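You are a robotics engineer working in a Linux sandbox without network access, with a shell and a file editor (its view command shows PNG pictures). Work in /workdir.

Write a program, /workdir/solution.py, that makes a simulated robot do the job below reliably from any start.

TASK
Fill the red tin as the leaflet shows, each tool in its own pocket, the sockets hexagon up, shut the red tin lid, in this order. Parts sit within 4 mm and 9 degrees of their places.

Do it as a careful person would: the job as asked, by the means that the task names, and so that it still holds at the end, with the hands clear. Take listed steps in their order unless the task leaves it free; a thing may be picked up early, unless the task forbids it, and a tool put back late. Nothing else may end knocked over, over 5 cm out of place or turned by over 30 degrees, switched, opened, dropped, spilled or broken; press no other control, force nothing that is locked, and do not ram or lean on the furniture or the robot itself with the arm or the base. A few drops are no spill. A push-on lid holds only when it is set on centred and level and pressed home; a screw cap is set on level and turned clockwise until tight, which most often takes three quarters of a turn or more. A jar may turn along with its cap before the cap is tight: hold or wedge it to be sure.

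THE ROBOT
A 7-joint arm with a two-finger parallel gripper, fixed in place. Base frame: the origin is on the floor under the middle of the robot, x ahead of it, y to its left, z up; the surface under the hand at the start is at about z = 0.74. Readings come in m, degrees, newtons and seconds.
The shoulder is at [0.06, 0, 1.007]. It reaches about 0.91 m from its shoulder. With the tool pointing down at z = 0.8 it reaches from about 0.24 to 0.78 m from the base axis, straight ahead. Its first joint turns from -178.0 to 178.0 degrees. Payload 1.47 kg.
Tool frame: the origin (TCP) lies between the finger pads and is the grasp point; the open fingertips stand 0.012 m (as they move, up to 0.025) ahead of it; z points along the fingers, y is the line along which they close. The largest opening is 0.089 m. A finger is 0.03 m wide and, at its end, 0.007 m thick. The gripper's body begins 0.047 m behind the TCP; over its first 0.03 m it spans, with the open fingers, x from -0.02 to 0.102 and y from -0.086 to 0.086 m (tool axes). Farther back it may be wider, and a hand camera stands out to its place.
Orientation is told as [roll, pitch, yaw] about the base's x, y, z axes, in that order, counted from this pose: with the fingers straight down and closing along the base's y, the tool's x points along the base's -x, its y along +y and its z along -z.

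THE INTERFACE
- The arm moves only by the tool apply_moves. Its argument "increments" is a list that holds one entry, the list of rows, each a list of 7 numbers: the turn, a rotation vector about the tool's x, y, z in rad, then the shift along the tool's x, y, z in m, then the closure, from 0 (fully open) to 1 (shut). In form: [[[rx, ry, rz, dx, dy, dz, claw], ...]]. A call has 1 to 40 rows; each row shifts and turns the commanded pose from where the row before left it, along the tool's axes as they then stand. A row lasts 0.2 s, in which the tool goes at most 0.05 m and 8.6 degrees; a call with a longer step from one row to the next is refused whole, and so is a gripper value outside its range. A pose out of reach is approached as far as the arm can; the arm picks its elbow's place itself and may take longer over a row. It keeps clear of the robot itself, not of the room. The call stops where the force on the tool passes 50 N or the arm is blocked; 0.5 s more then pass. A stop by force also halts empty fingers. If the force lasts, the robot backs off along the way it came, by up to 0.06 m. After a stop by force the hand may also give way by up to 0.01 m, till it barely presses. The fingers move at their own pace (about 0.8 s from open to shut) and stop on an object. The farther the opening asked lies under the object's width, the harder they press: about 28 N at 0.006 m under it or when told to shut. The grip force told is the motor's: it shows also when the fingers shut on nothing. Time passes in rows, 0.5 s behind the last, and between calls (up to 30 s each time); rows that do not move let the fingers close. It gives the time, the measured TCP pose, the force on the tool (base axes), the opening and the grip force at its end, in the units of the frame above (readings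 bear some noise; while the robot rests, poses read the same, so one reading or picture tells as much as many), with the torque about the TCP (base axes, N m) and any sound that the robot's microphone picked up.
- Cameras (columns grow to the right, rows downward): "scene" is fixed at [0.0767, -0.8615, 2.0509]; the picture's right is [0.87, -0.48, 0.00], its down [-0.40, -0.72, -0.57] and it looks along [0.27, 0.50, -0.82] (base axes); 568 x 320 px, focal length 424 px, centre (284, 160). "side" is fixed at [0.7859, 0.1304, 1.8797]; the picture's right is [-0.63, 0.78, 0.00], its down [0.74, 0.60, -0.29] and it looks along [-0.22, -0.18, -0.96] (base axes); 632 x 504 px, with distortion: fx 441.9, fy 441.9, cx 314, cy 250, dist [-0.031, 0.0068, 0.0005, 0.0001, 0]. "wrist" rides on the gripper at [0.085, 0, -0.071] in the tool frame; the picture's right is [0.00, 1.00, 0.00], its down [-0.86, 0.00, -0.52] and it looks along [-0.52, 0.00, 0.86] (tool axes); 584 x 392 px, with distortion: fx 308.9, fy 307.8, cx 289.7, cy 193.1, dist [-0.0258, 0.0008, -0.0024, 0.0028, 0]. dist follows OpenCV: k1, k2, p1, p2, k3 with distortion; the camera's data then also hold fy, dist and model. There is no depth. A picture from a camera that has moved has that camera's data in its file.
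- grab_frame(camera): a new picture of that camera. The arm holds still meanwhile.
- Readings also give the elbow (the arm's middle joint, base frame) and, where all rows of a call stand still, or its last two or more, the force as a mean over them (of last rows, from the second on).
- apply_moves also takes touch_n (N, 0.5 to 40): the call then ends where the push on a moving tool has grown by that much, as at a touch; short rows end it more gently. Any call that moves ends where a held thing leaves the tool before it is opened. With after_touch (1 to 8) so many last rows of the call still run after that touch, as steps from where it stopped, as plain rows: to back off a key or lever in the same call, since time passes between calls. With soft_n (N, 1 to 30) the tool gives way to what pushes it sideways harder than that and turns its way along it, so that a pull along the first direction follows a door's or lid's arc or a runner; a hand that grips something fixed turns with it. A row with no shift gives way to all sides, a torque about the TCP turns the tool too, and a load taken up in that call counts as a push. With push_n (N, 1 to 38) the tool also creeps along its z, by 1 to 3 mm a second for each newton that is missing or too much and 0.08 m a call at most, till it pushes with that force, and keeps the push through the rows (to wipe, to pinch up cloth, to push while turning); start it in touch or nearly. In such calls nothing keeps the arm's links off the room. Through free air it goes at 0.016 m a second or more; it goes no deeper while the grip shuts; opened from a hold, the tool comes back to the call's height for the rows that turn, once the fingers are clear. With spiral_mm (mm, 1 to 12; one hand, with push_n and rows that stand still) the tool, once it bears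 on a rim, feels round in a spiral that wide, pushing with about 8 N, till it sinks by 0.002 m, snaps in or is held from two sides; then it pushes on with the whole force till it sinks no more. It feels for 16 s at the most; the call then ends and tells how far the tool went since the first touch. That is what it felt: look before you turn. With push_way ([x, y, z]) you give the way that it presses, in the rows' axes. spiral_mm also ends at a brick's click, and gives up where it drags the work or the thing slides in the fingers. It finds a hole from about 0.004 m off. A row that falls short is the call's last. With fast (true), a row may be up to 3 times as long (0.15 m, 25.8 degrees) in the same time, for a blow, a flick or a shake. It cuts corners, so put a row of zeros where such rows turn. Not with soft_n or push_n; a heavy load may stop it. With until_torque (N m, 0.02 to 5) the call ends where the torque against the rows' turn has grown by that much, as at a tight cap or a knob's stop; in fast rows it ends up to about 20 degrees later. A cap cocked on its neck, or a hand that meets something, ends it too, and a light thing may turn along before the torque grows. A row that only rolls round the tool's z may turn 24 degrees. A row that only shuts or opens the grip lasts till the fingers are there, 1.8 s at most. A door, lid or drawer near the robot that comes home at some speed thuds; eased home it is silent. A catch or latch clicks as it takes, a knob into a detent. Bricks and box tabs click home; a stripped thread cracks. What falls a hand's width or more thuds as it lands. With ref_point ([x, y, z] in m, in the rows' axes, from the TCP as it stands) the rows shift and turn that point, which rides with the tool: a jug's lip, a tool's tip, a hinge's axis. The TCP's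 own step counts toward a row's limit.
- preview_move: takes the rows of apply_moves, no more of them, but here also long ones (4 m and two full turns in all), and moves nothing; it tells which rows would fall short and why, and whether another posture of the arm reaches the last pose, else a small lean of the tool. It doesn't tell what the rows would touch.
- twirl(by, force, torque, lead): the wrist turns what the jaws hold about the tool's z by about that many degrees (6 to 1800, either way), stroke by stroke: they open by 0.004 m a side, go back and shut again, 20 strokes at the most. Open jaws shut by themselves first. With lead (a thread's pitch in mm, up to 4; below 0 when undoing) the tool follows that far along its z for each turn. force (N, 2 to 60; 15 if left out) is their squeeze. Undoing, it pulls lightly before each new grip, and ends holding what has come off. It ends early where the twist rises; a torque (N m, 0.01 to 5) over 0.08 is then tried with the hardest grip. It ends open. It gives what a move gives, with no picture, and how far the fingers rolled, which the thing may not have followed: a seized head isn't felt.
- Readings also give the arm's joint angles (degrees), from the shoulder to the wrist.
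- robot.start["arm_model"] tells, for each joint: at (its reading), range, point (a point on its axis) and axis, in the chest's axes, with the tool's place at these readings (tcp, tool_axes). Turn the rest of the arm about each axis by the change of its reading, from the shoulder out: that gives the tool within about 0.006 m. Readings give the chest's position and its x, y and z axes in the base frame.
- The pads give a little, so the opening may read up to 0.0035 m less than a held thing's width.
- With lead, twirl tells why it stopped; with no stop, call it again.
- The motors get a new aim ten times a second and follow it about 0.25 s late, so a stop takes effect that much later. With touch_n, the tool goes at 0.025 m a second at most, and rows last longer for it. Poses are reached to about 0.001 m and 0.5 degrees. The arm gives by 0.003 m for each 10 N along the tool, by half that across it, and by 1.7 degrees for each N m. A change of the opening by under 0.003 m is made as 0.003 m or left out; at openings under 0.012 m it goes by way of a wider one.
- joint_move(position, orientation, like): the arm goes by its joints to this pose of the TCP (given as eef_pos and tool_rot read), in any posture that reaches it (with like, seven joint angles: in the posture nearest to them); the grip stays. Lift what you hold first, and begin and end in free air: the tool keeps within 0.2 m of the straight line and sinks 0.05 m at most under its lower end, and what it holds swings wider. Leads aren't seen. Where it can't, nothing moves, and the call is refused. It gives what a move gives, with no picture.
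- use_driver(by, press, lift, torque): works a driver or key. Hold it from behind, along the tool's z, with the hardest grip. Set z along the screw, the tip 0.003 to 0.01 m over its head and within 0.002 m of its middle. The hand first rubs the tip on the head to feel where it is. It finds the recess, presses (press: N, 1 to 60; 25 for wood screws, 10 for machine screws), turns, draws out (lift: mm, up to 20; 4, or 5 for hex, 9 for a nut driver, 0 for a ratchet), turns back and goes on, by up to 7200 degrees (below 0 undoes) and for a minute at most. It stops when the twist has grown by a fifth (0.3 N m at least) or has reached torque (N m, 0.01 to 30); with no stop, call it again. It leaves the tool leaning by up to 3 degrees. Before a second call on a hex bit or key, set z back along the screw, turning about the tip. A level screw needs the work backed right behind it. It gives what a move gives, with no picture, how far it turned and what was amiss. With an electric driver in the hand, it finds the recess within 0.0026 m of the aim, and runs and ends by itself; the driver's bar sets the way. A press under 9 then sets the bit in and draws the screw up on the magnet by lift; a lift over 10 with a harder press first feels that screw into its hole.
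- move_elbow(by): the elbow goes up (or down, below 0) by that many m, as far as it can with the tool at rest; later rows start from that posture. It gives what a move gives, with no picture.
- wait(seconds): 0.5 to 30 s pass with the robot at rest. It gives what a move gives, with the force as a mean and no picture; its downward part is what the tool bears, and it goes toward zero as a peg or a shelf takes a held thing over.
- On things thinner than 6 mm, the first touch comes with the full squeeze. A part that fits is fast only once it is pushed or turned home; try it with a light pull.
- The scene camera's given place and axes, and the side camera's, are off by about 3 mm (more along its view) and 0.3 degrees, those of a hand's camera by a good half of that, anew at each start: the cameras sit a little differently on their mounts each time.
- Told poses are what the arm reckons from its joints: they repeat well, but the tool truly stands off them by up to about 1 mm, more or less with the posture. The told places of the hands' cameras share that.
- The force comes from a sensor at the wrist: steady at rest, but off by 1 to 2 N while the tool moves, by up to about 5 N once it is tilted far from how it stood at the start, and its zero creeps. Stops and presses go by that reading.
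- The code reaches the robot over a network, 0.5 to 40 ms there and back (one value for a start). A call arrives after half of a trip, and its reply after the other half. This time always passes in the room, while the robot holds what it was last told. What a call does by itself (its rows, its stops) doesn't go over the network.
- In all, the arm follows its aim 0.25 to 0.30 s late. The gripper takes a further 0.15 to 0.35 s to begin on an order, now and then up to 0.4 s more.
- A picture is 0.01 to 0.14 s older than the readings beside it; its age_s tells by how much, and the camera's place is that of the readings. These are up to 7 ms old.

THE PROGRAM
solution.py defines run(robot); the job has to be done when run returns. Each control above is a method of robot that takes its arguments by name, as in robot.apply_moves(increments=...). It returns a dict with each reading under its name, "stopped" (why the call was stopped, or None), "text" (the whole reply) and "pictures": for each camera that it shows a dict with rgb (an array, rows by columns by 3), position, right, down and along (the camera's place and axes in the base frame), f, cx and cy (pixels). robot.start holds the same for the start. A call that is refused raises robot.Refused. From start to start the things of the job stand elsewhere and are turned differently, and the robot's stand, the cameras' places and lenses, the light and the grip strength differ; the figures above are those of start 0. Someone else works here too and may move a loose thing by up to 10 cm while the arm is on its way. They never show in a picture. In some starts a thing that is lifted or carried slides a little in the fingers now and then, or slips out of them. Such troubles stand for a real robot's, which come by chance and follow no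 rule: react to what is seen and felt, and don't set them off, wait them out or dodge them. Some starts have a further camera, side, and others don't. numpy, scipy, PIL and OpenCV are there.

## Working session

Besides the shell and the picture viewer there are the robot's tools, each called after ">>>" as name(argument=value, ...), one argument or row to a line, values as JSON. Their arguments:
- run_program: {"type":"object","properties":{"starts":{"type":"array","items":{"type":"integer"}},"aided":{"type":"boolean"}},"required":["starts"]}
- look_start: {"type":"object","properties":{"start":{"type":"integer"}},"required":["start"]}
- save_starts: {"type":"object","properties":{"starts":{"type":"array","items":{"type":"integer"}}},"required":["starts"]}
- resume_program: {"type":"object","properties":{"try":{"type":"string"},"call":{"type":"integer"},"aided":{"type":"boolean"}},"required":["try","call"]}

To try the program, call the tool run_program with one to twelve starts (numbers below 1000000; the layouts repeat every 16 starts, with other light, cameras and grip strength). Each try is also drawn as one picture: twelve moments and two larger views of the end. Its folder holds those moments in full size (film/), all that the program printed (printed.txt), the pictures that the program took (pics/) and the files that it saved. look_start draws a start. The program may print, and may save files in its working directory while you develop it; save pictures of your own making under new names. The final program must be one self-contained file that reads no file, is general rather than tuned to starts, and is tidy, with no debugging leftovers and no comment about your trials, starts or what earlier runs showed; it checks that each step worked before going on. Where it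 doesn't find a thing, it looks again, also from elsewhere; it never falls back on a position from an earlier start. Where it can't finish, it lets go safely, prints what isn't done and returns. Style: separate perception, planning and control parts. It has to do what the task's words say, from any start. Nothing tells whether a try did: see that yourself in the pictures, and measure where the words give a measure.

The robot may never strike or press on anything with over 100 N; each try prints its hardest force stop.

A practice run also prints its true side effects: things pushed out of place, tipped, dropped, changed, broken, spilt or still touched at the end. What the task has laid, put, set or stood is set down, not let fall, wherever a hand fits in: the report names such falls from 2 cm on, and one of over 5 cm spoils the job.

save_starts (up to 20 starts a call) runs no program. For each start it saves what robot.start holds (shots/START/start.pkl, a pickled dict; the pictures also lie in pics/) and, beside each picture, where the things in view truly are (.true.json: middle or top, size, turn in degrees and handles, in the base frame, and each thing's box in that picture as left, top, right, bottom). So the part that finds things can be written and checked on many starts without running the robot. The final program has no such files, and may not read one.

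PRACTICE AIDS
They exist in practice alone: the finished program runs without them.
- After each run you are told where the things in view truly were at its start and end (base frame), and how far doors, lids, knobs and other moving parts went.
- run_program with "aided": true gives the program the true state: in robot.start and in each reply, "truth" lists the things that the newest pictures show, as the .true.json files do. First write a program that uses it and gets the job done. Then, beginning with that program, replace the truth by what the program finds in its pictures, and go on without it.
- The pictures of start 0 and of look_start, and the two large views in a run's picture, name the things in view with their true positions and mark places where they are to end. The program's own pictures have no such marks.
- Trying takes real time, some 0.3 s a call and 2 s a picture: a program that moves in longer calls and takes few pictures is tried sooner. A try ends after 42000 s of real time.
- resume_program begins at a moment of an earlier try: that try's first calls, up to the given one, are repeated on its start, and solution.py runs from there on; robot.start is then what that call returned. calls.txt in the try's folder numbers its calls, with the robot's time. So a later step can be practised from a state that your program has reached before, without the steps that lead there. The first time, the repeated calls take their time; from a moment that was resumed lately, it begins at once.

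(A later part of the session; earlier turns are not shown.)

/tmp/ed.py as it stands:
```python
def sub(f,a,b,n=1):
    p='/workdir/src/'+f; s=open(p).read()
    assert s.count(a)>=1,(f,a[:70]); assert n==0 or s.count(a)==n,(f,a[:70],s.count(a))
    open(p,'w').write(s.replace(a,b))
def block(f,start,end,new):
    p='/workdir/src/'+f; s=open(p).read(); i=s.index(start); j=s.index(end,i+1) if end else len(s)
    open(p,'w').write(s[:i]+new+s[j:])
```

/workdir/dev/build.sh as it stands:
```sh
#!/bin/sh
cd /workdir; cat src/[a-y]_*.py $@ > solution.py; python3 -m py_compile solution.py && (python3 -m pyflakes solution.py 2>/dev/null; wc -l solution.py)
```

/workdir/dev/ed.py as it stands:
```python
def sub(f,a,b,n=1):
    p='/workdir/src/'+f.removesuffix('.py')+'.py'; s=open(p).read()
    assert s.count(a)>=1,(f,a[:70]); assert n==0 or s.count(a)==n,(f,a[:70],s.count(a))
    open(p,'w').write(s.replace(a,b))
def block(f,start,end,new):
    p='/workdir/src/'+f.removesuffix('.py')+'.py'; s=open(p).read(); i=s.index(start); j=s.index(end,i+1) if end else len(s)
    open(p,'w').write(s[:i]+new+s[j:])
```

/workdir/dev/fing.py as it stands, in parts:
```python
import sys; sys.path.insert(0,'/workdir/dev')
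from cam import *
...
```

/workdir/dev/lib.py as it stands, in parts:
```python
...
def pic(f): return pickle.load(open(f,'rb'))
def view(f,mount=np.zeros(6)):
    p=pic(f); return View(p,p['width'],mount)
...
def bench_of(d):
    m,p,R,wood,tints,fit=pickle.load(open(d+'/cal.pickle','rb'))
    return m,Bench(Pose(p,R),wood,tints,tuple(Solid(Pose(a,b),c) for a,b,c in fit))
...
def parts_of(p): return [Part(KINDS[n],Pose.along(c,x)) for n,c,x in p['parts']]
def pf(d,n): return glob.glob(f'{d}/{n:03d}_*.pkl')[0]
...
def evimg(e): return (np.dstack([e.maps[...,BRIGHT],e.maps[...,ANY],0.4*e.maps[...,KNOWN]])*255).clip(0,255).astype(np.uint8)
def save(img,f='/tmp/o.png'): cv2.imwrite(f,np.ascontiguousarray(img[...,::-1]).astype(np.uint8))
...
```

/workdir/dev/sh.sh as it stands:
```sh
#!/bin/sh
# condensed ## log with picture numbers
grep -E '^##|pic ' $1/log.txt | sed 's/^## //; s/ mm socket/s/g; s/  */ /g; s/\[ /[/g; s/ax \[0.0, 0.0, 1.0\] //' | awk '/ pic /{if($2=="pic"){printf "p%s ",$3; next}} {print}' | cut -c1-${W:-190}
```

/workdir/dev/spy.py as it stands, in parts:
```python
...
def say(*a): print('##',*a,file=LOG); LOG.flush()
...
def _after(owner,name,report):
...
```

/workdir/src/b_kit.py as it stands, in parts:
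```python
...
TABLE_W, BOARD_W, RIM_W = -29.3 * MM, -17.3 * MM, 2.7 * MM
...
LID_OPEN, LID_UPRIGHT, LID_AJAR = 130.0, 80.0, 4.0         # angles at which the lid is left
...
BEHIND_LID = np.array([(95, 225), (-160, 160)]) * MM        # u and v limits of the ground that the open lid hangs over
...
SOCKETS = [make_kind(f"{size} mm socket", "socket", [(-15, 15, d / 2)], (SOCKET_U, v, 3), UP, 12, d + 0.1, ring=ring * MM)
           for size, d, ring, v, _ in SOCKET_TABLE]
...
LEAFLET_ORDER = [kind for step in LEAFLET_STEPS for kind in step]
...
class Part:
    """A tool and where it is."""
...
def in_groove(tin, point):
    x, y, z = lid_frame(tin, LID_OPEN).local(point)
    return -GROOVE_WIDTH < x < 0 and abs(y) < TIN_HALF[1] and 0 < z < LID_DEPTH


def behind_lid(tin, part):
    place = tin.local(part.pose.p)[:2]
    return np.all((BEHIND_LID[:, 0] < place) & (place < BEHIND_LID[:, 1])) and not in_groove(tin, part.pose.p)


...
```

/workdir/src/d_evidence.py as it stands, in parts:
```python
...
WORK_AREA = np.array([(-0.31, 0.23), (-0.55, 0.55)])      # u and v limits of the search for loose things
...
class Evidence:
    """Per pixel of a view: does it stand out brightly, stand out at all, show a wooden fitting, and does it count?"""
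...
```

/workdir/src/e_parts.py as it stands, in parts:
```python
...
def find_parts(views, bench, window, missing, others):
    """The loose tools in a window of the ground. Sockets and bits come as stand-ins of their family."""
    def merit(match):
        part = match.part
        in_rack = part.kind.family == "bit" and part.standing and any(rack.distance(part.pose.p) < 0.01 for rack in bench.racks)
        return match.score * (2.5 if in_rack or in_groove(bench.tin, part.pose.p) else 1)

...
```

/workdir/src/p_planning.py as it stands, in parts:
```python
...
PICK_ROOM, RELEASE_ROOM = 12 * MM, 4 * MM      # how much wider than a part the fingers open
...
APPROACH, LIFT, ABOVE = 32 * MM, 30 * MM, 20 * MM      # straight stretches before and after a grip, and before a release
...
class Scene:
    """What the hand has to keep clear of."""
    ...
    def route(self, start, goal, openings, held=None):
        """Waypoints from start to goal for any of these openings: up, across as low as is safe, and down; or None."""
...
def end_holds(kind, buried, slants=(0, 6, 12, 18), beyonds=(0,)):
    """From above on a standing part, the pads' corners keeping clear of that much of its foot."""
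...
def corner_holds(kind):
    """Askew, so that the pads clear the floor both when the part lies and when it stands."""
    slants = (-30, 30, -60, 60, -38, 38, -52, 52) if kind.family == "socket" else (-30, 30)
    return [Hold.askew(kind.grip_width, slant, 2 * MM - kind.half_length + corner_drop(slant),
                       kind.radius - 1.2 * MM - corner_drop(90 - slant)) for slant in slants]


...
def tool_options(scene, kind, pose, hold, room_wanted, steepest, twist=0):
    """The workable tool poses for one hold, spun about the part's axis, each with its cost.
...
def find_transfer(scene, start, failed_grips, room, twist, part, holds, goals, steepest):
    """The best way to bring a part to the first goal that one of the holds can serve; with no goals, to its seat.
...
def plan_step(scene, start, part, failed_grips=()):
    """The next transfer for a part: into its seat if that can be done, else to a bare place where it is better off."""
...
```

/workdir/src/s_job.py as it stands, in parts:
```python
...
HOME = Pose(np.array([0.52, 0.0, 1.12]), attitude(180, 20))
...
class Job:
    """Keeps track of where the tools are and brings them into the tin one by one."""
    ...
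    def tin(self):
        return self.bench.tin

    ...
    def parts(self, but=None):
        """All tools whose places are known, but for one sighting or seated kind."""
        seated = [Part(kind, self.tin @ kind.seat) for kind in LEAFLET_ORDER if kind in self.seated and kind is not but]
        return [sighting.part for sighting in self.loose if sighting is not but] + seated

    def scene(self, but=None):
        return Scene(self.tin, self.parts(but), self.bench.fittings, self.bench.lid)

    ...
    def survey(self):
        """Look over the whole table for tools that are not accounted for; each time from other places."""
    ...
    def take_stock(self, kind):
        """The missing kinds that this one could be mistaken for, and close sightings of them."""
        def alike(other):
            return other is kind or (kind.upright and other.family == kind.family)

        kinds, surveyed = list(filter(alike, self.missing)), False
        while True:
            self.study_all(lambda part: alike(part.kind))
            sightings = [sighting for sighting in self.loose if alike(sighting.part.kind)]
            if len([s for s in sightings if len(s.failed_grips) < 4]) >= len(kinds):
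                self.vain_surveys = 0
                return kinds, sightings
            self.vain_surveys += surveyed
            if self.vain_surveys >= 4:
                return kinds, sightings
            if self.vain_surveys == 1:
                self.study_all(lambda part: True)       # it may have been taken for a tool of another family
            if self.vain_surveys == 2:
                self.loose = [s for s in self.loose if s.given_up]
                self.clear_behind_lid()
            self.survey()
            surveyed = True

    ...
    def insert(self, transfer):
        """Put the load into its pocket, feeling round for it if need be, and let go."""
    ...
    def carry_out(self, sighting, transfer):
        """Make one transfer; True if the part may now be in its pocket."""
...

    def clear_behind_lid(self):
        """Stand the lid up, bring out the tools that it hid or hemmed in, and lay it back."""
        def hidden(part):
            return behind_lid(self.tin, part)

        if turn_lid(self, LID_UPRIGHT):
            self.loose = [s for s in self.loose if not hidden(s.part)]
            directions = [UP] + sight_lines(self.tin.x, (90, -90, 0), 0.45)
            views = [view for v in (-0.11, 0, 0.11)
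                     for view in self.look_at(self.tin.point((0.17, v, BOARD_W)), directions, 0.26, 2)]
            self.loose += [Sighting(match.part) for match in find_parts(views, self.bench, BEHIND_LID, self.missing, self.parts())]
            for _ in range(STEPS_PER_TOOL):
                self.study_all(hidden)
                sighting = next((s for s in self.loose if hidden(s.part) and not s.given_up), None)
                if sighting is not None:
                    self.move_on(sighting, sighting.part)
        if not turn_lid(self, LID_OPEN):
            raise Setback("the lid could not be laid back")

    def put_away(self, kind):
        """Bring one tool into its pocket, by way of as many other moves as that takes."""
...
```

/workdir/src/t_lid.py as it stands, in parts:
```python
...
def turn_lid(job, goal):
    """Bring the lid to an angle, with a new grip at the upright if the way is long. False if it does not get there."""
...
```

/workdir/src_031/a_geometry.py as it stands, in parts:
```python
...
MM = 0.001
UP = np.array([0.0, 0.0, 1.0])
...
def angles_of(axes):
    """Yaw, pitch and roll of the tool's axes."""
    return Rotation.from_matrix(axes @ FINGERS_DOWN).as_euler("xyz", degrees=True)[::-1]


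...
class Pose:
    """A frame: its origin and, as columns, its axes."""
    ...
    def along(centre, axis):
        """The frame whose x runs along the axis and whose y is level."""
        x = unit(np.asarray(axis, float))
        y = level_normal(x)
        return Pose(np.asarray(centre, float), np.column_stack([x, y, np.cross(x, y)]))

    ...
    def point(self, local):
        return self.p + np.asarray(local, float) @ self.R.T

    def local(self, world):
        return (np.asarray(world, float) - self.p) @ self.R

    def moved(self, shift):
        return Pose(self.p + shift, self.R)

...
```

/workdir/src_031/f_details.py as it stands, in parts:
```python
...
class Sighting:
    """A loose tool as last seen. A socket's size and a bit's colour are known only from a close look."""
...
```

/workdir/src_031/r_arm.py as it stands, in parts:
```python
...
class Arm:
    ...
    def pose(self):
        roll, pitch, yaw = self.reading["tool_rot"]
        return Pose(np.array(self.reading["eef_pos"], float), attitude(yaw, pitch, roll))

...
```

>>> run_program(
  starts=[160,164,166,162],
  aided=true,
)

```text
start 160: the program ran to its end; ended at 3060 s after 1507 calls; force stops 0; side effects: none; picture: runs/032_start160/film.png
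truly, at the start (base frame, m): twenty-two millimetre chrome socket middle [0.747, 0.106, 0.767], turned -126.0 degrees; nineteen millimetre chrome socket middle [0.411, -0.107, 0.755], turned -107.0 degrees; seventeen millimetre chrome socket middle [0.51, -0.003, 0.767], turned -30.0 degrees; fifteen millimetre chrome socket middle [0.628, -0.056, 0.767], turned 8.0 degrees; fourteen millimetre chrome socket middle [0.452, 0.172, 0.755], turned -54.0 degrees; thirteen millimetre chrome socket middle [0.519, 0.152, 0.749], turned -180.0 degrees; twelve millimetre chrome socket middle [0.659, 0.023, 0.767], turned -32.0 degrees; eleven millimetre chrome socket middle [0.726, -0.052, 0.767], turned -166.0 degrees; ten millimetre chrome socket middle [0.474, 0.043, 0.767], turned -7.0 degrees; red cross bit middle [0.692, -0.017, 0.769], turned -90.0 degrees; yellow hex bit middle [0.692, 0.103, 0.769], turned -90.0 degrees; green star bit middle [0.692, 0.013, 0.769], turned -90.0 degrees; blue flat bit middle [0.692, -0.047, 0.769], turned -90.0 degrees; orange square bit middle [0.692, 0.043, 0.769], turned -90.0 degrees; white triangle bit middle [0.692, 0.073, 0.769], turned -90.0 degrees; large knurled ratchet middle [0.581, -0.432, 0.771], turned 0.0 degrees
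truly, at the end (base frame, m): twenty-two millimetre chrome socket middle [0.747, 0.106, 0.767], turned -125.0 degrees; nineteen millimetre chrome socket middle [0.411, -0.107, 0.755], turned -107.0 degrees; seventeen millimetre chrome socket middle [0.51, -0.002, 0.767], turned -31.0 degrees; fifteen millimetre chrome socket middle [0.626, -0.033, 0.767], turned 8.0 degrees; fourteen millimetre chrome socket middle [0.452, 0.172, 0.755], turned -54.0 degrees; thirteen millimetre chrome socket middle [0.527, 0.208, 0.755], turned 166.0 degrees; twelve millimetre chrome socket middle [0.659, 0.023, 0.767], turned -32.0 degrees; eleven millimetre chrome socket middle [0.625, 0.028, 0.767], turned -166.0 degrees; ten millimetre chrome socket middle [0.474, 0.044, 0.767], turned -7.0 degrees; large knurled ratchet middle [0.58, -0.431, 0.771], turned 0.0 degrees; small knurled ratchet middle [0.377, -0.531, 0.758], turned 13.0 degrees; long chrome extension middle [0.421, -0.468, 0.747], turned -92.0 degrees; short chrome extension middle [0.495, -0.6, 0.756], turned 55.0 degrees; red tin lid middle [0.704, -0.235, 0.822], turned to 130.0 degrees (shut 0.0, open 130.0); red tin middle [0.556, -0.233, 0.762], turned -91.0 degrees; grey work board middle [0.616, -0.231, 0.752], turned -90.0 degrees
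truly, parts that move: red tin lid turns from 0 (shut) to 130 (open) degrees: 130 at the start, 78.7 to 130 on the way, 130 at the end

start 164: the program ran to its end; ended at 1015 s after 512 calls; force stops 0; side effects: none; picture: runs/032_start164/film.png
truly, at the start (base frame, m): twenty-two millimetre chrome socket middle [0.782, 0.086, 0.767], turned -90.0 degrees; nineteen millimetre chrome socket middle [0.575, 0.209, 0.753], turned 179.0 degrees; seventeen millimetre chrome socket middle [0.493, 0.058, 0.755], turned 153.0 degrees; fifteen millimetre chrome socket middle [0.776, -0.011, 0.767], turned -169.0 degrees; fourteen millimetre chrome socket middle [0.499, 0.226, 0.755], turned 171.0 degrees; thirteen millimetre chrome socket middle [0.475, 0.144, 0.755], turned -125.0 degrees; twelve millimetre chrome socket middle [0.659, 0.048, 0.767], turned 79.0 degrees; eleven millimetre chrome socket middle [0.616, -0.004, 0.767], turned -103.0 degrees; ten millimetre chrome socket middle [0.509, 0.123, 0.767], turned 6.0 degrees; red cross bit middle [0.742, 0.033, 0.769], turned -90.0 degrees; yellow hex bit middle [0.742, 0.153, 0.769], turned -90.0 degrees; green star bit middle [0.742, 0.063, 0.769], turned -90.0 degrees; blue flat bit middle [0.742, 0.003, 0.769], turned -90.0 degrees; orange square bit middle [0.742, 0.093, 0.769], turned -90.0 degrees; white triangle bit middle [0.742, 0.123, 0.769], turned -90.0 degrees; large knurled ratchet middle [0.631, -0.382, 0.771], turned 0.0 degrees
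truly, at the end (base frame, m): twenty-two millimetre chrome socket middle [0.662, -0.061, 0.772], turned -76.0 degrees; nineteen millimetre chrome socket middle [0.662, -0.099, 0.772], turned 155.0 degrees; seventeen millimetre chrome socket middle [0.662, -0.134, 0.772], turned 154.0 degrees; fifteen millimetre chrome socket middle [0.663, -0.166, 0.772], turned -169.0 degrees; fourteen millimetre chrome socket middle [0.663, -0.197, 0.772], turned 178.0 degrees; thirteen millimetre chrome socket middle [0.662, -0.226, 0.772], turned -170.0 degrees; twelve millimetre chrome socket middle [0.662, -0.253, 0.772], turned 79.0 degrees; eleven millimetre chrome socket middle [0.662, -0.281, 0.772], turned -119.0 degrees; ten millimetre chrome socket middle [0.662, -0.307, 0.772], turned 5.0 degrees; large knurled ratchet middle [0.631, -0.382, 0.771], turned 0.0 degrees; small knurled ratchet middle [0.619, -0.434, 0.772], turned 0.0 degrees; long chrome extension middle [0.432, -0.432, 0.747], turned 116.0 degrees; short chrome extension middle [0.534, -0.576, 0.747], turned 21.0 degrees; red tin lid middle [0.604, -0.181, 0.791], turned to -0.0 degrees (shut 0.0, open 130.0); red tin middle [0.604, -0.181, 0.762], turned -90.0 degrees; grey work board middle [0.667, -0.182, 0.752], turned -90.0 degrees
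truly, parts that move: red tin lid turns from 0 (shut) to 130 (open) degrees: 130 at the start, -0 to 130 on the way, -0 at the end

start 166: the program ran to its end; ended at 2747 s after 1321 calls; force stops 0; side effects: none; picture: runs/032_start166/film.png
truly, at the start (base frame, m): twenty-two millimetre chrome socket middle [0.748, 0.286, 0.767], turned 51.0 degrees; nineteen millimetre chrome socket middle [0.533, 0.232, 0.767], turned -72.0 degrees; seventeen millimetre chrome socket middle [0.42, 0.168, 0.755], turned -32.0 degrees; fifteen millimetre chrome socket middle [0.594, 0.168, 0.767], turned -82.0 degrees; fourteen millimetre chrome socket middle [0.471, 0.301, 0.767], turned 33.0 degrees; thirteen millimetre chrome socket middle [0.52, 0.344, 0.755], turned -50.0 degrees; twelve millimetre chrome socket middle [0.658, 0.201, 0.767], turned 88.0 degrees; eleven millimetre chrome socket middle [0.731, 0.182, 0.767], turned 117.0 degrees; ten millimetre chrome socket middle [0.434, 0.258, 0.755], turned 83.0 degrees; red cross bit middle [0.692, 0.183, 0.769], turned -90.0 degrees; yellow hex bit middle [0.692, 0.303, 0.769], turned -90.0 degrees; green star bit middle [0.692, 0.213, 0.769], turned -90.0 degrees; blue flat bit middle [0.692, 0.153, 0.769], turned -90.0 degrees; orange square bit middle [0.692, 0.243, 0.769], turned -90.0 degrees; white triangle bit middle [0.692, 0.273, 0.769], turned -90.0 degrees; large knurled ratchet middle [0.581, -0.232, 0.771], turned 0.0 degrees
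truly, at the end (base frame, m): twenty-two millimetre chrome socket middle [0.72, 0.092, 0.767], turned -54.0 degrees; nineteen millimetre chrome socket middle [0.533, 0.232, 0.767], turned -72.0 degrees; seventeen millimetre chrome socket middle [0.42, 0.168, 0.755], turned -32.0 degrees; fifteen millimetre chrome socket middle [0.594, 0.168, 0.767], turned -82.0 degrees; fourteen millimetre chrome socket middle [0.471, 0.301, 0.767], turned 33.0 degrees; thirteen millimetre chrome socket middle [0.52, 0.344, 0.755], turned -50.0 degrees; twelve millimetre chrome socket middle [0.658, 0.201, 0.767], turned 88.0 degrees; eleven millimetre chrome socket middle [0.731, 0.182, 0.767], turned 117.0 degrees; ten millimetre chrome socket middle [0.434, 0.258, 0.755], turned 83.0 degrees; large knurled ratchet middle [0.58, -0.232, 0.771], turned 0.0 degrees; small knurled ratchet middle [0.546, -0.343, 0.767], turned 20.0 degrees; long chrome extension middle [0.567, -0.326, 0.765], turned 0.0 degrees; short chrome extension middle [0.403, -0.336, 0.747], turned -107.0 degrees; red tin lid middle [0.703, -0.031, 0.822], turned to 130.0 degrees (shut 0.0, open 130.0); red tin middle [0.555, -0.031, 0.762], turned -90.0 degrees; grey work board middle [0.617, -0.032, 0.752], turned -90.0 degrees
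truly, parts that move: red tin lid turns from 0 (shut) to 130 (open) degrees: 130 at the start, 78.7 to 130 on the way, 130 at the end

start 162: the program ran to its end; ended at 789 s after 426 calls; force stops 0; side effects: none; picture: runs/032_start162/film.png
truly, at the start (base frame, m): twenty-two millimetre chrome socket middle [0.631, 0.206, 0.767], turned -59.0 degrees; nineteen millimetre chrome socket middle [0.525, 0.125, 0.767], turned -113.0 degrees; seventeen millimetre chrome socket middle [0.591, 0.13, 0.767], turned 104.0 degrees; fifteen millimetre chrome socket middle [0.648, 0.114, 0.767], turned -88.0 degrees; fourteen millimetre chrome socket middle [0.531, 0.224, 0.767], turned -4.0 degrees; thirteen millimetre chrome socket middle [0.473, 0.092, 0.755], turned -111.0 degrees; twelve millimetre chrome socket middle [0.621, 0.307, 0.749], turned 1.0 degrees; eleven millimetre chrome socket middle [0.704, 0.097, 0.767], turned -13.0 degrees; ten millimetre chrome socket middle [0.492, 0.314, 0.755], turned -153.0 degrees; red cross bit middle [0.742, 0.133, 0.769], turned -90.0 degrees; yellow hex bit middle [0.742, 0.253, 0.769], turned -90.0 degrees; green star bit middle [0.742, 0.163, 0.769], turned -90.0 degrees; blue flat bit middle [0.742, 0.103, 0.769], turned -90.0 degrees; orange square bit middle [0.742, 0.193, 0.769], turned -90.0 degrees; white triangle bit middle [0.742, 0.223, 0.769], turned -90.0 degrees; large knurled ratchet middle [0.631, -0.282, 0.771], turned 0.0 degrees
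truly, at the end (base frame, m): twenty-two millimetre chrome socket middle [0.663, 0.037, 0.772], turned -60.0 degrees; nineteen millimetre chrome socket middle [0.664, 0.0, 0.772], turned -114.0 degrees; seventeen millimetre chrome socket middle [0.663, -0.035, 0.772], turned 104.0 degrees; fifteen millimetre chrome socket middle [0.662, -0.067, 0.772], turned -88.0 degrees; fourteen millimetre chrome socket middle [0.663, -0.098, 0.772], turned -4.0 degrees; thirteen millimetre chrome socket middle [0.664, -0.127, 0.772], turned -110.0 degrees; twelve millimetre chrome socket middle [0.664, -0.155, 0.772], turned 43.0 degrees; eleven millimetre chrome socket middle [0.663, -0.182, 0.772], turned -29.0 degrees; ten millimetre chrome socket middle [0.663, -0.209, 0.772], turned -154.0 degrees; large knurled ratchet middle [0.631, -0.282, 0.771], turned 0.0 degrees; small knurled ratchet middle [0.619, -0.334, 0.772], turned 0.0 degrees; long chrome extension middle [0.617, -0.376, 0.765], turned 0.0 degrees; short chrome extension middle [0.57, -0.491, 0.747], turned -38.0 degrees; red tin lid middle [0.605, -0.082, 0.791], turned to -0.0 degrees (shut 0.0, open 130.0); red tin middle [0.605, -0.082, 0.762], turned -90.0 degrees; grey work board middle [0.667, -0.082, 0.752], turned -90.0 degrees
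truly, parts that move: red tin lid turns from 0 (shut) to 130 (open) degrees: 130 at the start, -0 to 130 on the way, -0 at the end
```

```bash
cd /workdir && for s in 160 166; do echo == $s; W=150 dev/sh.sh runs/032_start$s | sed 's/^\(p[0-9]* \)\(p[0-9]* \)*/\1/' | awk '/turn_lid 80/{f=1} f' | grep -v 'lid_angle\|swing_lid' | head -34; done
```

```text
== 160
turn_lid 80.0 True 
SCENARIO 15s 172 100 [0. 0. 1.]
p52 confirm 15s [72.6 178.8 -2.3] | true 15s e [1. 1.7 -0.3] yaw 8.0 tilt 0 18.5/0.6 
lower short 0.6 
p53 study 3 views 15s [172.3 98. -2.3] | true 15s e [1.5 -0.4 -0.3] yaw 8.0 tilt 0 18.4/0.3 19.0/0.1 19.0/0.1 
SCENARIO 11s 166 146.5 [0. 0. 1.]
p56 confirm 11s [170.4 180.7 -2.3] | true 11s e [0.9 -0.7 -0.3] yaw -166.0 tilt 0 14.6/0.1 
lower short 0.1 
turn_lid 130.0 True 
SCENARIO set
p59 survey 18 loose, 19 missing, rough: large rat[26 -200]; long exte[-129 -236]; small rat[14
p74 study 2 views 10s [167.3 149. -2.3] | true 11s e [1.6 1.6 -0.3] yaw -166.0 tilt 0 14.2/0.7 14.4/1.3 
p76 study 4 views short extension [-59.1 -368.1 -14.6] ax [-0.6, -0.78, -0.17] | true short extension e [1. -0.9 -1.6] yaw 54.0 tilt 109 
p80 study 4 views small ratchet [14.5 -252.4 -5.7] ax [1.0, 0.0, 0.0] | true small ratchet e [0.8 -1.4 -8.7] yaw 0.0 tilt 0 
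p84 study 4 views long extension [-128.7 -234.9 -22.7] ax [-0.01, 1.0, 0.03] | true long extension e [-0.3 -1.5 -0.7] yaw -89.0 tilt 7 
p88 study 4 views large ratchet [25.6 -199.7 -6. ] ax [1.0, -0.0, -0.01] | true large ratchet e [0.1 -0.7 -7.9] yaw 0.0 tilt 0 
p92 study 3 views red bit [136.5 186. -0.3] | true blue bit e [1. -0.3 -0.3] yaw -90.0 tilt 0 
p95 study 3 views red bit [136.5 215.8 -0.3] | true red bit e [1.1 -0.5 -0.3] yaw -90.0 tilt 0 
p98 study 3 views red bit [136.2 246.4 -0.3] | true green bit e [0.9 0.1 -0.3] yaw -90.0 tilt 0 
p101 study 3 views red bit [136.2 276.4 -0.3] | true orange bit e [0.9 0.1 -0.3] yaw -90.0 tilt 0 
p104 study 3 views red bit [136. 306.8 -0.3] | true white bit e [0.8 0.4 -0.3] yaw -90.0 tilt 0 
p107 study 3 views red bit [136.1 336.2 -0.3] | true yellow bit e [1. -0.1 -0.3] yaw -90.0 tilt 0 
p110 survey 18 loose, 19 missing, rough: (7s)
turn_lid 80.0 True 
p127 study 3 views 15s [171.9 98. -2.3] | true 15s e [1.2 -0.4 -0.3] yaw 8.0 tilt 0 18.5/0.2 19.1/0.1 19.1/0.1
p136 study 3 views 10s [166.8 146.9 -2.3] | true 11s e [1.2 -0.5 -0.3] yaw -166.0 tilt 0 14.5/0.9 14.5/0.1 14.5/0.1 
plan_step VIA 15s pick [-120. -10. 0.] place [-120. -10. 0.] w 21.5 o 33.5 goal [70. 200. -2.3] 
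p139 confirm 15s [172.6 98.3 -2.3] | true 15s e [1.8 -0.1 -0.3] yaw 8.0 tilt 0 19.1/0.2 
lower short -1.1 
plan_step VIA 10s pick [135. 0. 0.] place [135. 0. 0.] w 16.3 o 28.3 goal [70. 260. -2.3] 
p140 confirm 10s [166.6 146.6 -2.3] | true 11s e [1. -0.8 -0.3] yaw -166.0 tilt 0 14.4/0.1 
lower short 0.1 
turn_lid 130.0 True (5s)
p147 survey 24 loose, 19 missing, rough: large rat[101 -33]; 15 mm soc[70 200]; 
== 166
turn_lid 80.0 True 
SCENARIO 22s 165 125 [0. 0. 1.]
p51 confirm 22s [191.9 318.9 -2.3] | true 22s e [-0.9 1.5 -0.4] yaw 51.0 tilt 0 26.0/0.8 
lower short 0.3 
p52 study 3 views 22s [165.1 124.4 -2.3] | true 22s e [0.3 1. -0.4] yaw -54.0 tilt 0 26.5/0.2 27.5/0.1 27.5/0.4 
SCENARIO 10s 150 110 None
turn_lid 130.0 True 
SCENARIO set
p57 survey 19 loose, 19 missing, rough: large rat[25 -199]; long exte[13 -294]; small rat[14 -
p72 study 4 views short extension [-151.4 -303.9 -21.6] ax [0.3, 0.95, 0.06] | true short extension e [0.6 0.7 0.3] yaw -107.0 tilt 4 
p76 study 4 views long extension [11.7 -294.2 -5.2] ax [-1.0, 0.0, -0.01] | true long extension e [-0.3 0.4 -1.3] yaw 0.0 tilt 6 
p80 study 4 views small ratchet [14.1 -251.7 -4.6] ax [1.0, -0.0, -0.0] | true small ratchet e [0.1 0.9 -7.7] yaw 0.0 tilt 0 
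p84 study 4 views large ratchet [25.9 -199. -5.5] ax [1.0, -0.01, -0.01] | true large ratchet e [-0.1 1.6 -7.6] yaw 0.0 tilt 0 
p88 study 3 views red bit [136.5 185.2 -0.3] | true blue bit e [-0.3 0.8 -0.4] yaw -90.0 tilt 0 
p91 study 3 views red bit [136.6 214.9 -0.3] | true red bit e [-0.2 0.5 -0.4] yaw -90.0 tilt 0 
p94 study 3 views red bit [136.6 244.8 -0.3] | true green bit e [-0.2 0.4 -0.4] yaw -90.0 tilt 0 
p97 study 3 views red bit [136.5 274.9 -0.3] | true orange bit e [-0.3 0.4 -0.4] yaw -90.0 tilt 0 
p100 study 3 views red bit [136.6 305.2 -0.3] | true white bit e [-0.2 0.7 -0.4] yaw -90.0 tilt 0 
p103 study 3 views red bit [136.3 334.9 -0.3] | true yellow bit e [-0.4 0.5 -0.4] yaw -90.0 tilt 0 
p106 survey 18 loose, 19 missing, rough: (7s)
turn_lid 80.0 True 
turn_lid 130.0 True 
p131 survey 22 loose, 19 missing, rough: large rat[100 -121]; long exte[12 -295]
p146 study 3 views 11s [86. -251.3 -2.3] | true small ratchet e [72. 1.2 -5.4] yaw 0.0 tilt 0 14.3/1.1 13.7/1.1 14.5/1.1 
p149 study 4 views 11s [-39.6 -252. -6.4] ax [-1.0, 0.01, -0.06] | true small ratchet e [-53.6 0.7 -9.5] yaw 0.0 tilt 0 
p153 study 3 views 15s [38.7 200.3 -2.3] | true 15s e [-0.1 0.9 -0.4] yaw -82.0 tilt 0 18.8/0.5 19.0/0.1 18.8/0.2 
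p156 study 3 views 17s [-135.3 199.8 -14.3] | true 17s e [-0.1 0.5 -0.4] yaw -32.0 tilt 0 21.5/0.5 21.5/0.1 21.3/0.2 
p159 study 3 views 11s [175.5 214.4 -2.3] | true 11s e [-0.3 1. -0.4] yaw 117.0 tilt 0 13.7/0.6 14.3/0.1 14.3/0.3 
p162 study 3 views 12s [102.7 233.1 -2.3] | true 12s e [-0.1 0.7 -0.4] yaw 88.0 tilt 0 15.4/0.6 15.6/0.1 15.6/0.1 
p165 study 3 views 19s [-22.5 263.9 -2.3] | true 19s e [-0.2 0.6 -0.4] yaw -72.0 tilt 0 23.5/0.3 23.5/0.3 23.5/0.2 
p168 study 3 views 10s [-121.3 289.9 -14.3] | true 10s e [-0.1 0.6 -0.4] yaw 83.0 tilt 0 13.3/0.1 13.5/0.1 13.3/0.1 
p171 study 3 views 14s [-84.6 333. -2.3] | true 14s e [-0.3 0.7 -0.4] yaw 33.0 tilt 0 17.7/0.1 17.7/0.1 17.5/0.2 
p174 study 3 views 13s [-35.6 376.1 -14.3] | true 13s e [-0.3 0.7 -0.4] yaw -50.0 tilt 0 16.6/0.1 16.4/0.1 16.2/0.3 
p177 study 4 views red bit [5.5 -251.8 -2.6] ax [-1.0, 0.01, 0.02] | true small ratchet e [-8.5 0.8 -5.7] yaw 0.0 tilt 0 
```

```bash
cd /workdir && for s in 164 162; do echo == $s; W=130 dev/sh.sh runs/032_start$s | sed 's/^\(p[0-9]* \)\(p[0-9]* \)*/\1/' | grep 'SCEN\|turn_lid\|survey\|SETB\|NOPLAN\|VIA\|NOTH\|END' | head -30; done
```

```text
== 164
p7 survey 19 loose, 19 missing, rough: large rat[26 -200]; small rat[14 -252
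turn_lid 80.0 True 
SCENARIO 11s 170 146.5 None
SCENARIO 13s 195 90 None
turn_lid 130.0 True 
SCENARIO set
plan_step VIA 19s pick [-91. -30. -0.] place [-75. 60. 0.] w 26.2 o 38.2 goal [-30. 440. -14.3] 
plan_step VIA 15s pick [-60. -30. 0.] place [-60. -30. 0.] w 21.5 o 33.5 goal [30. 280. -2.3] 
SETBACK 14mmsocke the arm fell short of its way (stopped in row 9: the held thing left the tool; the commanded pose is now the mea
p88 survey 16 loose, 15 missing, rough: large rat[26 -200]; small rat[1
SCENARIO seated 9
turn_lid 4.0 True 
END 512 calls 140 pics 1015.1 s
== 162
p7 survey 19 loose, 19 missing, rough: large rat[26 -199]; long exte[13 -294
p43 study 4 views NOTHING at [14.4 388.4 -20.9] 
p50 survey 19 loose, 19 missing, rough: large rat[26 -199]; long exte[13 -
turn_lid 80.0 True 
SCENARIO 13s 185 135 None
SCENARIO 17s 200 60 None
turn_lid 130.0 True 
SCENARIO set
plan_step VIA 11s pick [173. 61. 0.] place [165. -30. 0.] w 17.1 o 29.1 goal [-50. 400. -14.3] 
SCENARIO seated 9
turn_lid 4.0 True 
END 426 calls 118 pics 789.4 s
```

```bash
cd /workdir && cat > dev/t_b1.py <<'EOF'
from lib import *
d='runs/032_start166'
m,b=bench_of(d)
tiles=[]
b80=replace(b,lid=80.0)
vs=[view(pf(d,n),m) for n in range(123,129)]
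print([os.path.basename(pf(d,n)) for n in range(120,133)])
for v in vs[-2:]:
    e=Evidence(v,b80); tiles.append(np.hstack([v.picture['rgb'],evimg(e)]))
print([ (x.part.kind.name,b.tin.local(x.part.pose.p)*1e3,round(x.score),round(x.quality,2)) for x in find_parts(vs,b80,BEHIND_LID,LEAFLET_ORDER,[])])
vs=[view(pf(d,n),m) for n in range(131,146)]
for x in find_parts(vs,b,WORK_AREA,LEAFLET_ORDER,[])[:4]: print(x.part.kind.name,b.tin.local(x.part.pose.p)*1e3,round(x.score),round(x.quality,2),x.views)
for v in vs[5:6]:
    e=Evidence(v,b); tiles.append(np.hstack([v.picture['rgb'],evimg(e)]))
save(np.vstack(tiles))
EOF
python3 dev/t_b1.py
```

```text
['120_22mmsocke_survey.pkl', '121_22mmsocke_other.pkl', '122_22mmsocke_other.pkl', '123_22mmsocke_other.pkl', '124_22mmsocke_other.pkl', '125_22mmsocke_other.pkl', '126_22mmsocke_other.pkl', '127_22mmsocke_other.pkl', '128_22mmsocke_other.pkl', '129_22mmsocke_other.pkl', '130_22mmsocke_other.pkl', '131_22mmsocke_survey.pkl', '132_22mmsocke_survey.pkl']
[('large ratchet', array([ 100.5, -120.8,   -7.3]), 149, np.float64(0.5)), ('small ratchet', array([111.04, 118.04,  -3.11]), 167, np.float64(0.55))]
large ratchet [  25.25 -199.25   -5.52] 1329 0.7 2.2794262381160433
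long extension [  11.5  -294.86   -8.89] 1114 0.81 2.25719547262705
small ratchet [  14.46 -251.8    -5.57] 635 0.65 2.314673375637187
19 mm socket [-22.66 263.87  -2.3 ] 391 0.73 2.3654719095276873
```

View /tmp/o.png

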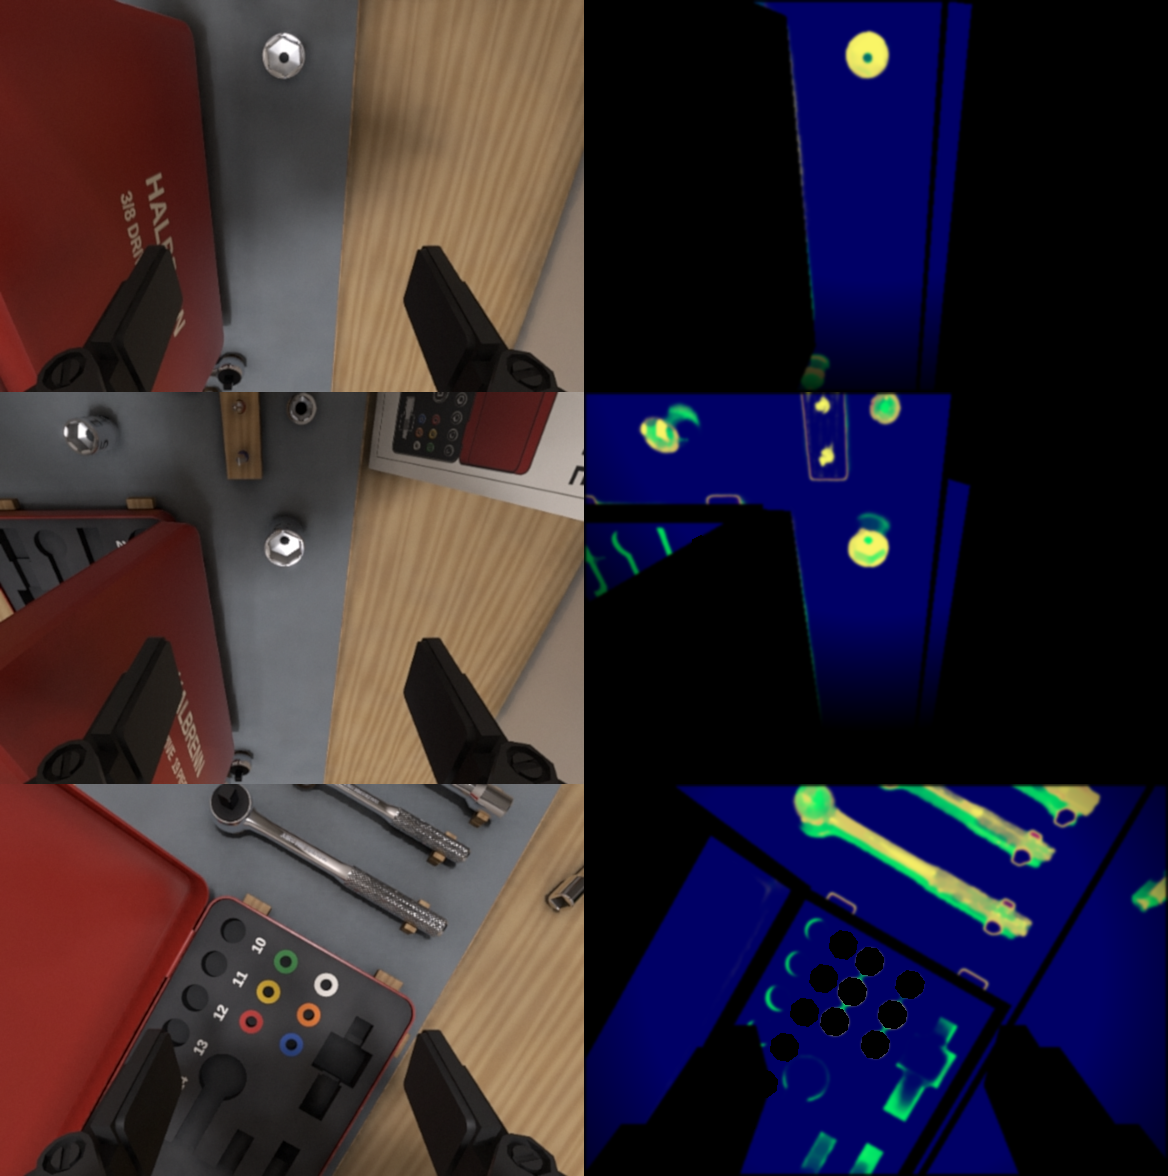

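```bash
cd /workdir && cat > /tmp/e2.py <<'EOF'
import sys; sys.path.insert(0,'/workdir/dev')
from ed import *
sub('s_job','''                self.loose = [s for s in self.loose if s.given_up]
                self.clear_behind_lid()
''','''                self.clear_behind_lid(kind)
                self.loose = [s for s in self.loose if s.given_up]
''')
sub('s_job','''    def clear_behind_lid(self):
        """Stand the lid up, bring out the tools that it hid or hemmed in, and lay it back."""''','''    def clear_behind_lid(self, kind):
        """Stand the lid up, bring out the tools of this kind that it hid or hemmed in, and lay it back."""''')
sub('s_job','''            self.loose += [Sighting(match.part) for match in find_parts(views, self.bench, BEHIND_LID, self.missing, self.parts())]
''','''            found = find_parts(views, self.bench, BEHIND_LID, [kind], self.parts())
            self.loose += [Sighting(match.part) for match in found if hidden(match.part)]
''')
sub('s_job','''                self.clear_behind_lid()

''','''                self.clear_behind_lid(kind)

''')
sub('e_parts','''        return match.score * (2.5 if in_rack or in_groove(bench.tin, part.pose.p) else 1)''','''        return match.score * (2.5 if in_rack or (part.kind.family == "socket" and in_groove(bench.tin, part.pose.p)) else 1)''')
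EOF
python3 /tmp/e2.py && cat > dev/t_b2.py <<'EOF'
from lib import *
d='runs/032_start162'
m,b=bench_of(d); tin=b.tin
f=[g for g in sorted(glob.glob(d+'/*.pkl')) if g.endswith('other.pkl')][1]; p=pic(f); parts=parts_of(p); print(f,len(parts))
for i,u,v in ((5,185,135),(2,200,60),(7,170,146.5)):
    k=SOCKETS[i]; goal=Pose.along(tin.point((u*MM,v*MM,BOARD_W+k.half_length)),UP)
    others=[q for q in parts if q.kind is not k]
    sc=Scene(tin,others,b.fittings,80.0); t0=time.time()
    t=plan_step(sc,HOME,Part(k,goal)); print(k.name,'fetch',t and (angles_of(t.pick.R).round(),tin.local(t.goal.p)*1e3),round(time.time()-t0))
    if t:
        print(' route in',sc.route(HOME,t.pick.moved(-t.pick.z*APPROACH),[t.opening]) is not None)
    holds=end_holds(k,7*MM,(0,10,20,30,40),(0,-7*MM))
    print(' options',[len(tool_options(sc,k,goal,h,RELEASE_ROOM,65)) for h in holds[:12]])
EOF
timeout 500 python3 dev/t_b2.py
```

```text
runs/032_start162/070_none_other.pkl 19
13 mm socket fetch (array([150.,  10.,   0.]), array([-50. , 260. ,  -2.3])) 3
 route in True
 options [0, 0, 0, 3, 8, 3, 8, 3, 8, 4, 7, 4]
17 mm socket fetch (array([-150.,   10.,    0.]), array([-50. , 400. , -14.3])) 16
 route in True
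 options [0, 0, 0, 0, 2, 0, 2, 0, 2, 2, 9, 2]
11 mm socket fetch (array([135.,  10.,   0.]), array([-50. , 260. ,  -2.3])) 2
 route in True
 options [0, 0, 0, 4, 10, 4, 10, 4, 10, 4, 5, 4]
```

```bash
cd /workdir && cat > dev/scen_back.py <<'EOF'

# ---- development: put sockets behind the open lid on purpose, then let the job fetch them
PIC_LIMIT=330
SCEN={0:[(172,100,0),(166,146.5,0)],1:[(168,146.5,0),(195,100,1)],2:[(165,125,0),(175,80,1)],3:[(185,130,0),(200,80,0)]}
def fill(s):
    s.survey(); s.take_stock(SOCKETS[0])
    which=int(s.tin.p[0]>0.58)+2*int(s.tin.p[1]>-0.15)
    turn_lid(s,LID_UPRIGHT)
    for u,v,flat in SCEN[which][::-1]:
        t=None
        for sighting in sorted([x for x in s.loose if x.part.kind.family=='socket' and not x.part.fallen and not behind_lid(s.tin,x.part)],key=lambda x:np.linalg.norm(s.tin.local(x.part.pose.p)[:2]-(.17,.15))):
          for fl in ([1,0] if flat else [0]):
            part=sighting.part; k=part.kind
            goals=[Pose.along(s.tin.point((u*MM,v*MM,BOARD_W+(k.radius if fl else k.half_length))),ax) for ax in ([s.tin.y,-s.tin.y,s.tin.x,-s.tin.x] if fl else [UP])]
            holds=corner_holds(k) if fl else end_holds(k,7*MM,(0,10,20,30,40),(0,-7*MM))
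            t=t or find_transfer(s.scene(sighting),HOME,(),PICK_ROOM,0,part,holds,goals,65)
          if t: break
        say('SCENARIO',k.name,u,v,t and t.goal.x)
        if t: s.carry_out(sighting,t)
    turn_lid(s,LID_OPEN); s.loose=[x for x in s.loose if not behind_lid(s.tin,x.part)]
    say('SCENARIO set')
    for kind in SOCKETS*2:
        if kind not in s.seated: s.put_away(kind)
    say('SCENARIO seated',len(s.seated))
    s.seated=set(LEAFLET_ORDER) if len(s.seated)==9 else s.seated
Job.fill=fill
_after(None,'turn_lid',lambda r,j,g:'%s %s'%(g,r))
EOF
dev/build.sh dev/spy.py dev/scen_back.py; rm -f runs/032*/*.pkl runs/02[0-8]*/*.pkl; df -h /workdir | tail -1
```

```text
2241 solution.py
/dev/vda        252G   15G   68G  18% /
```

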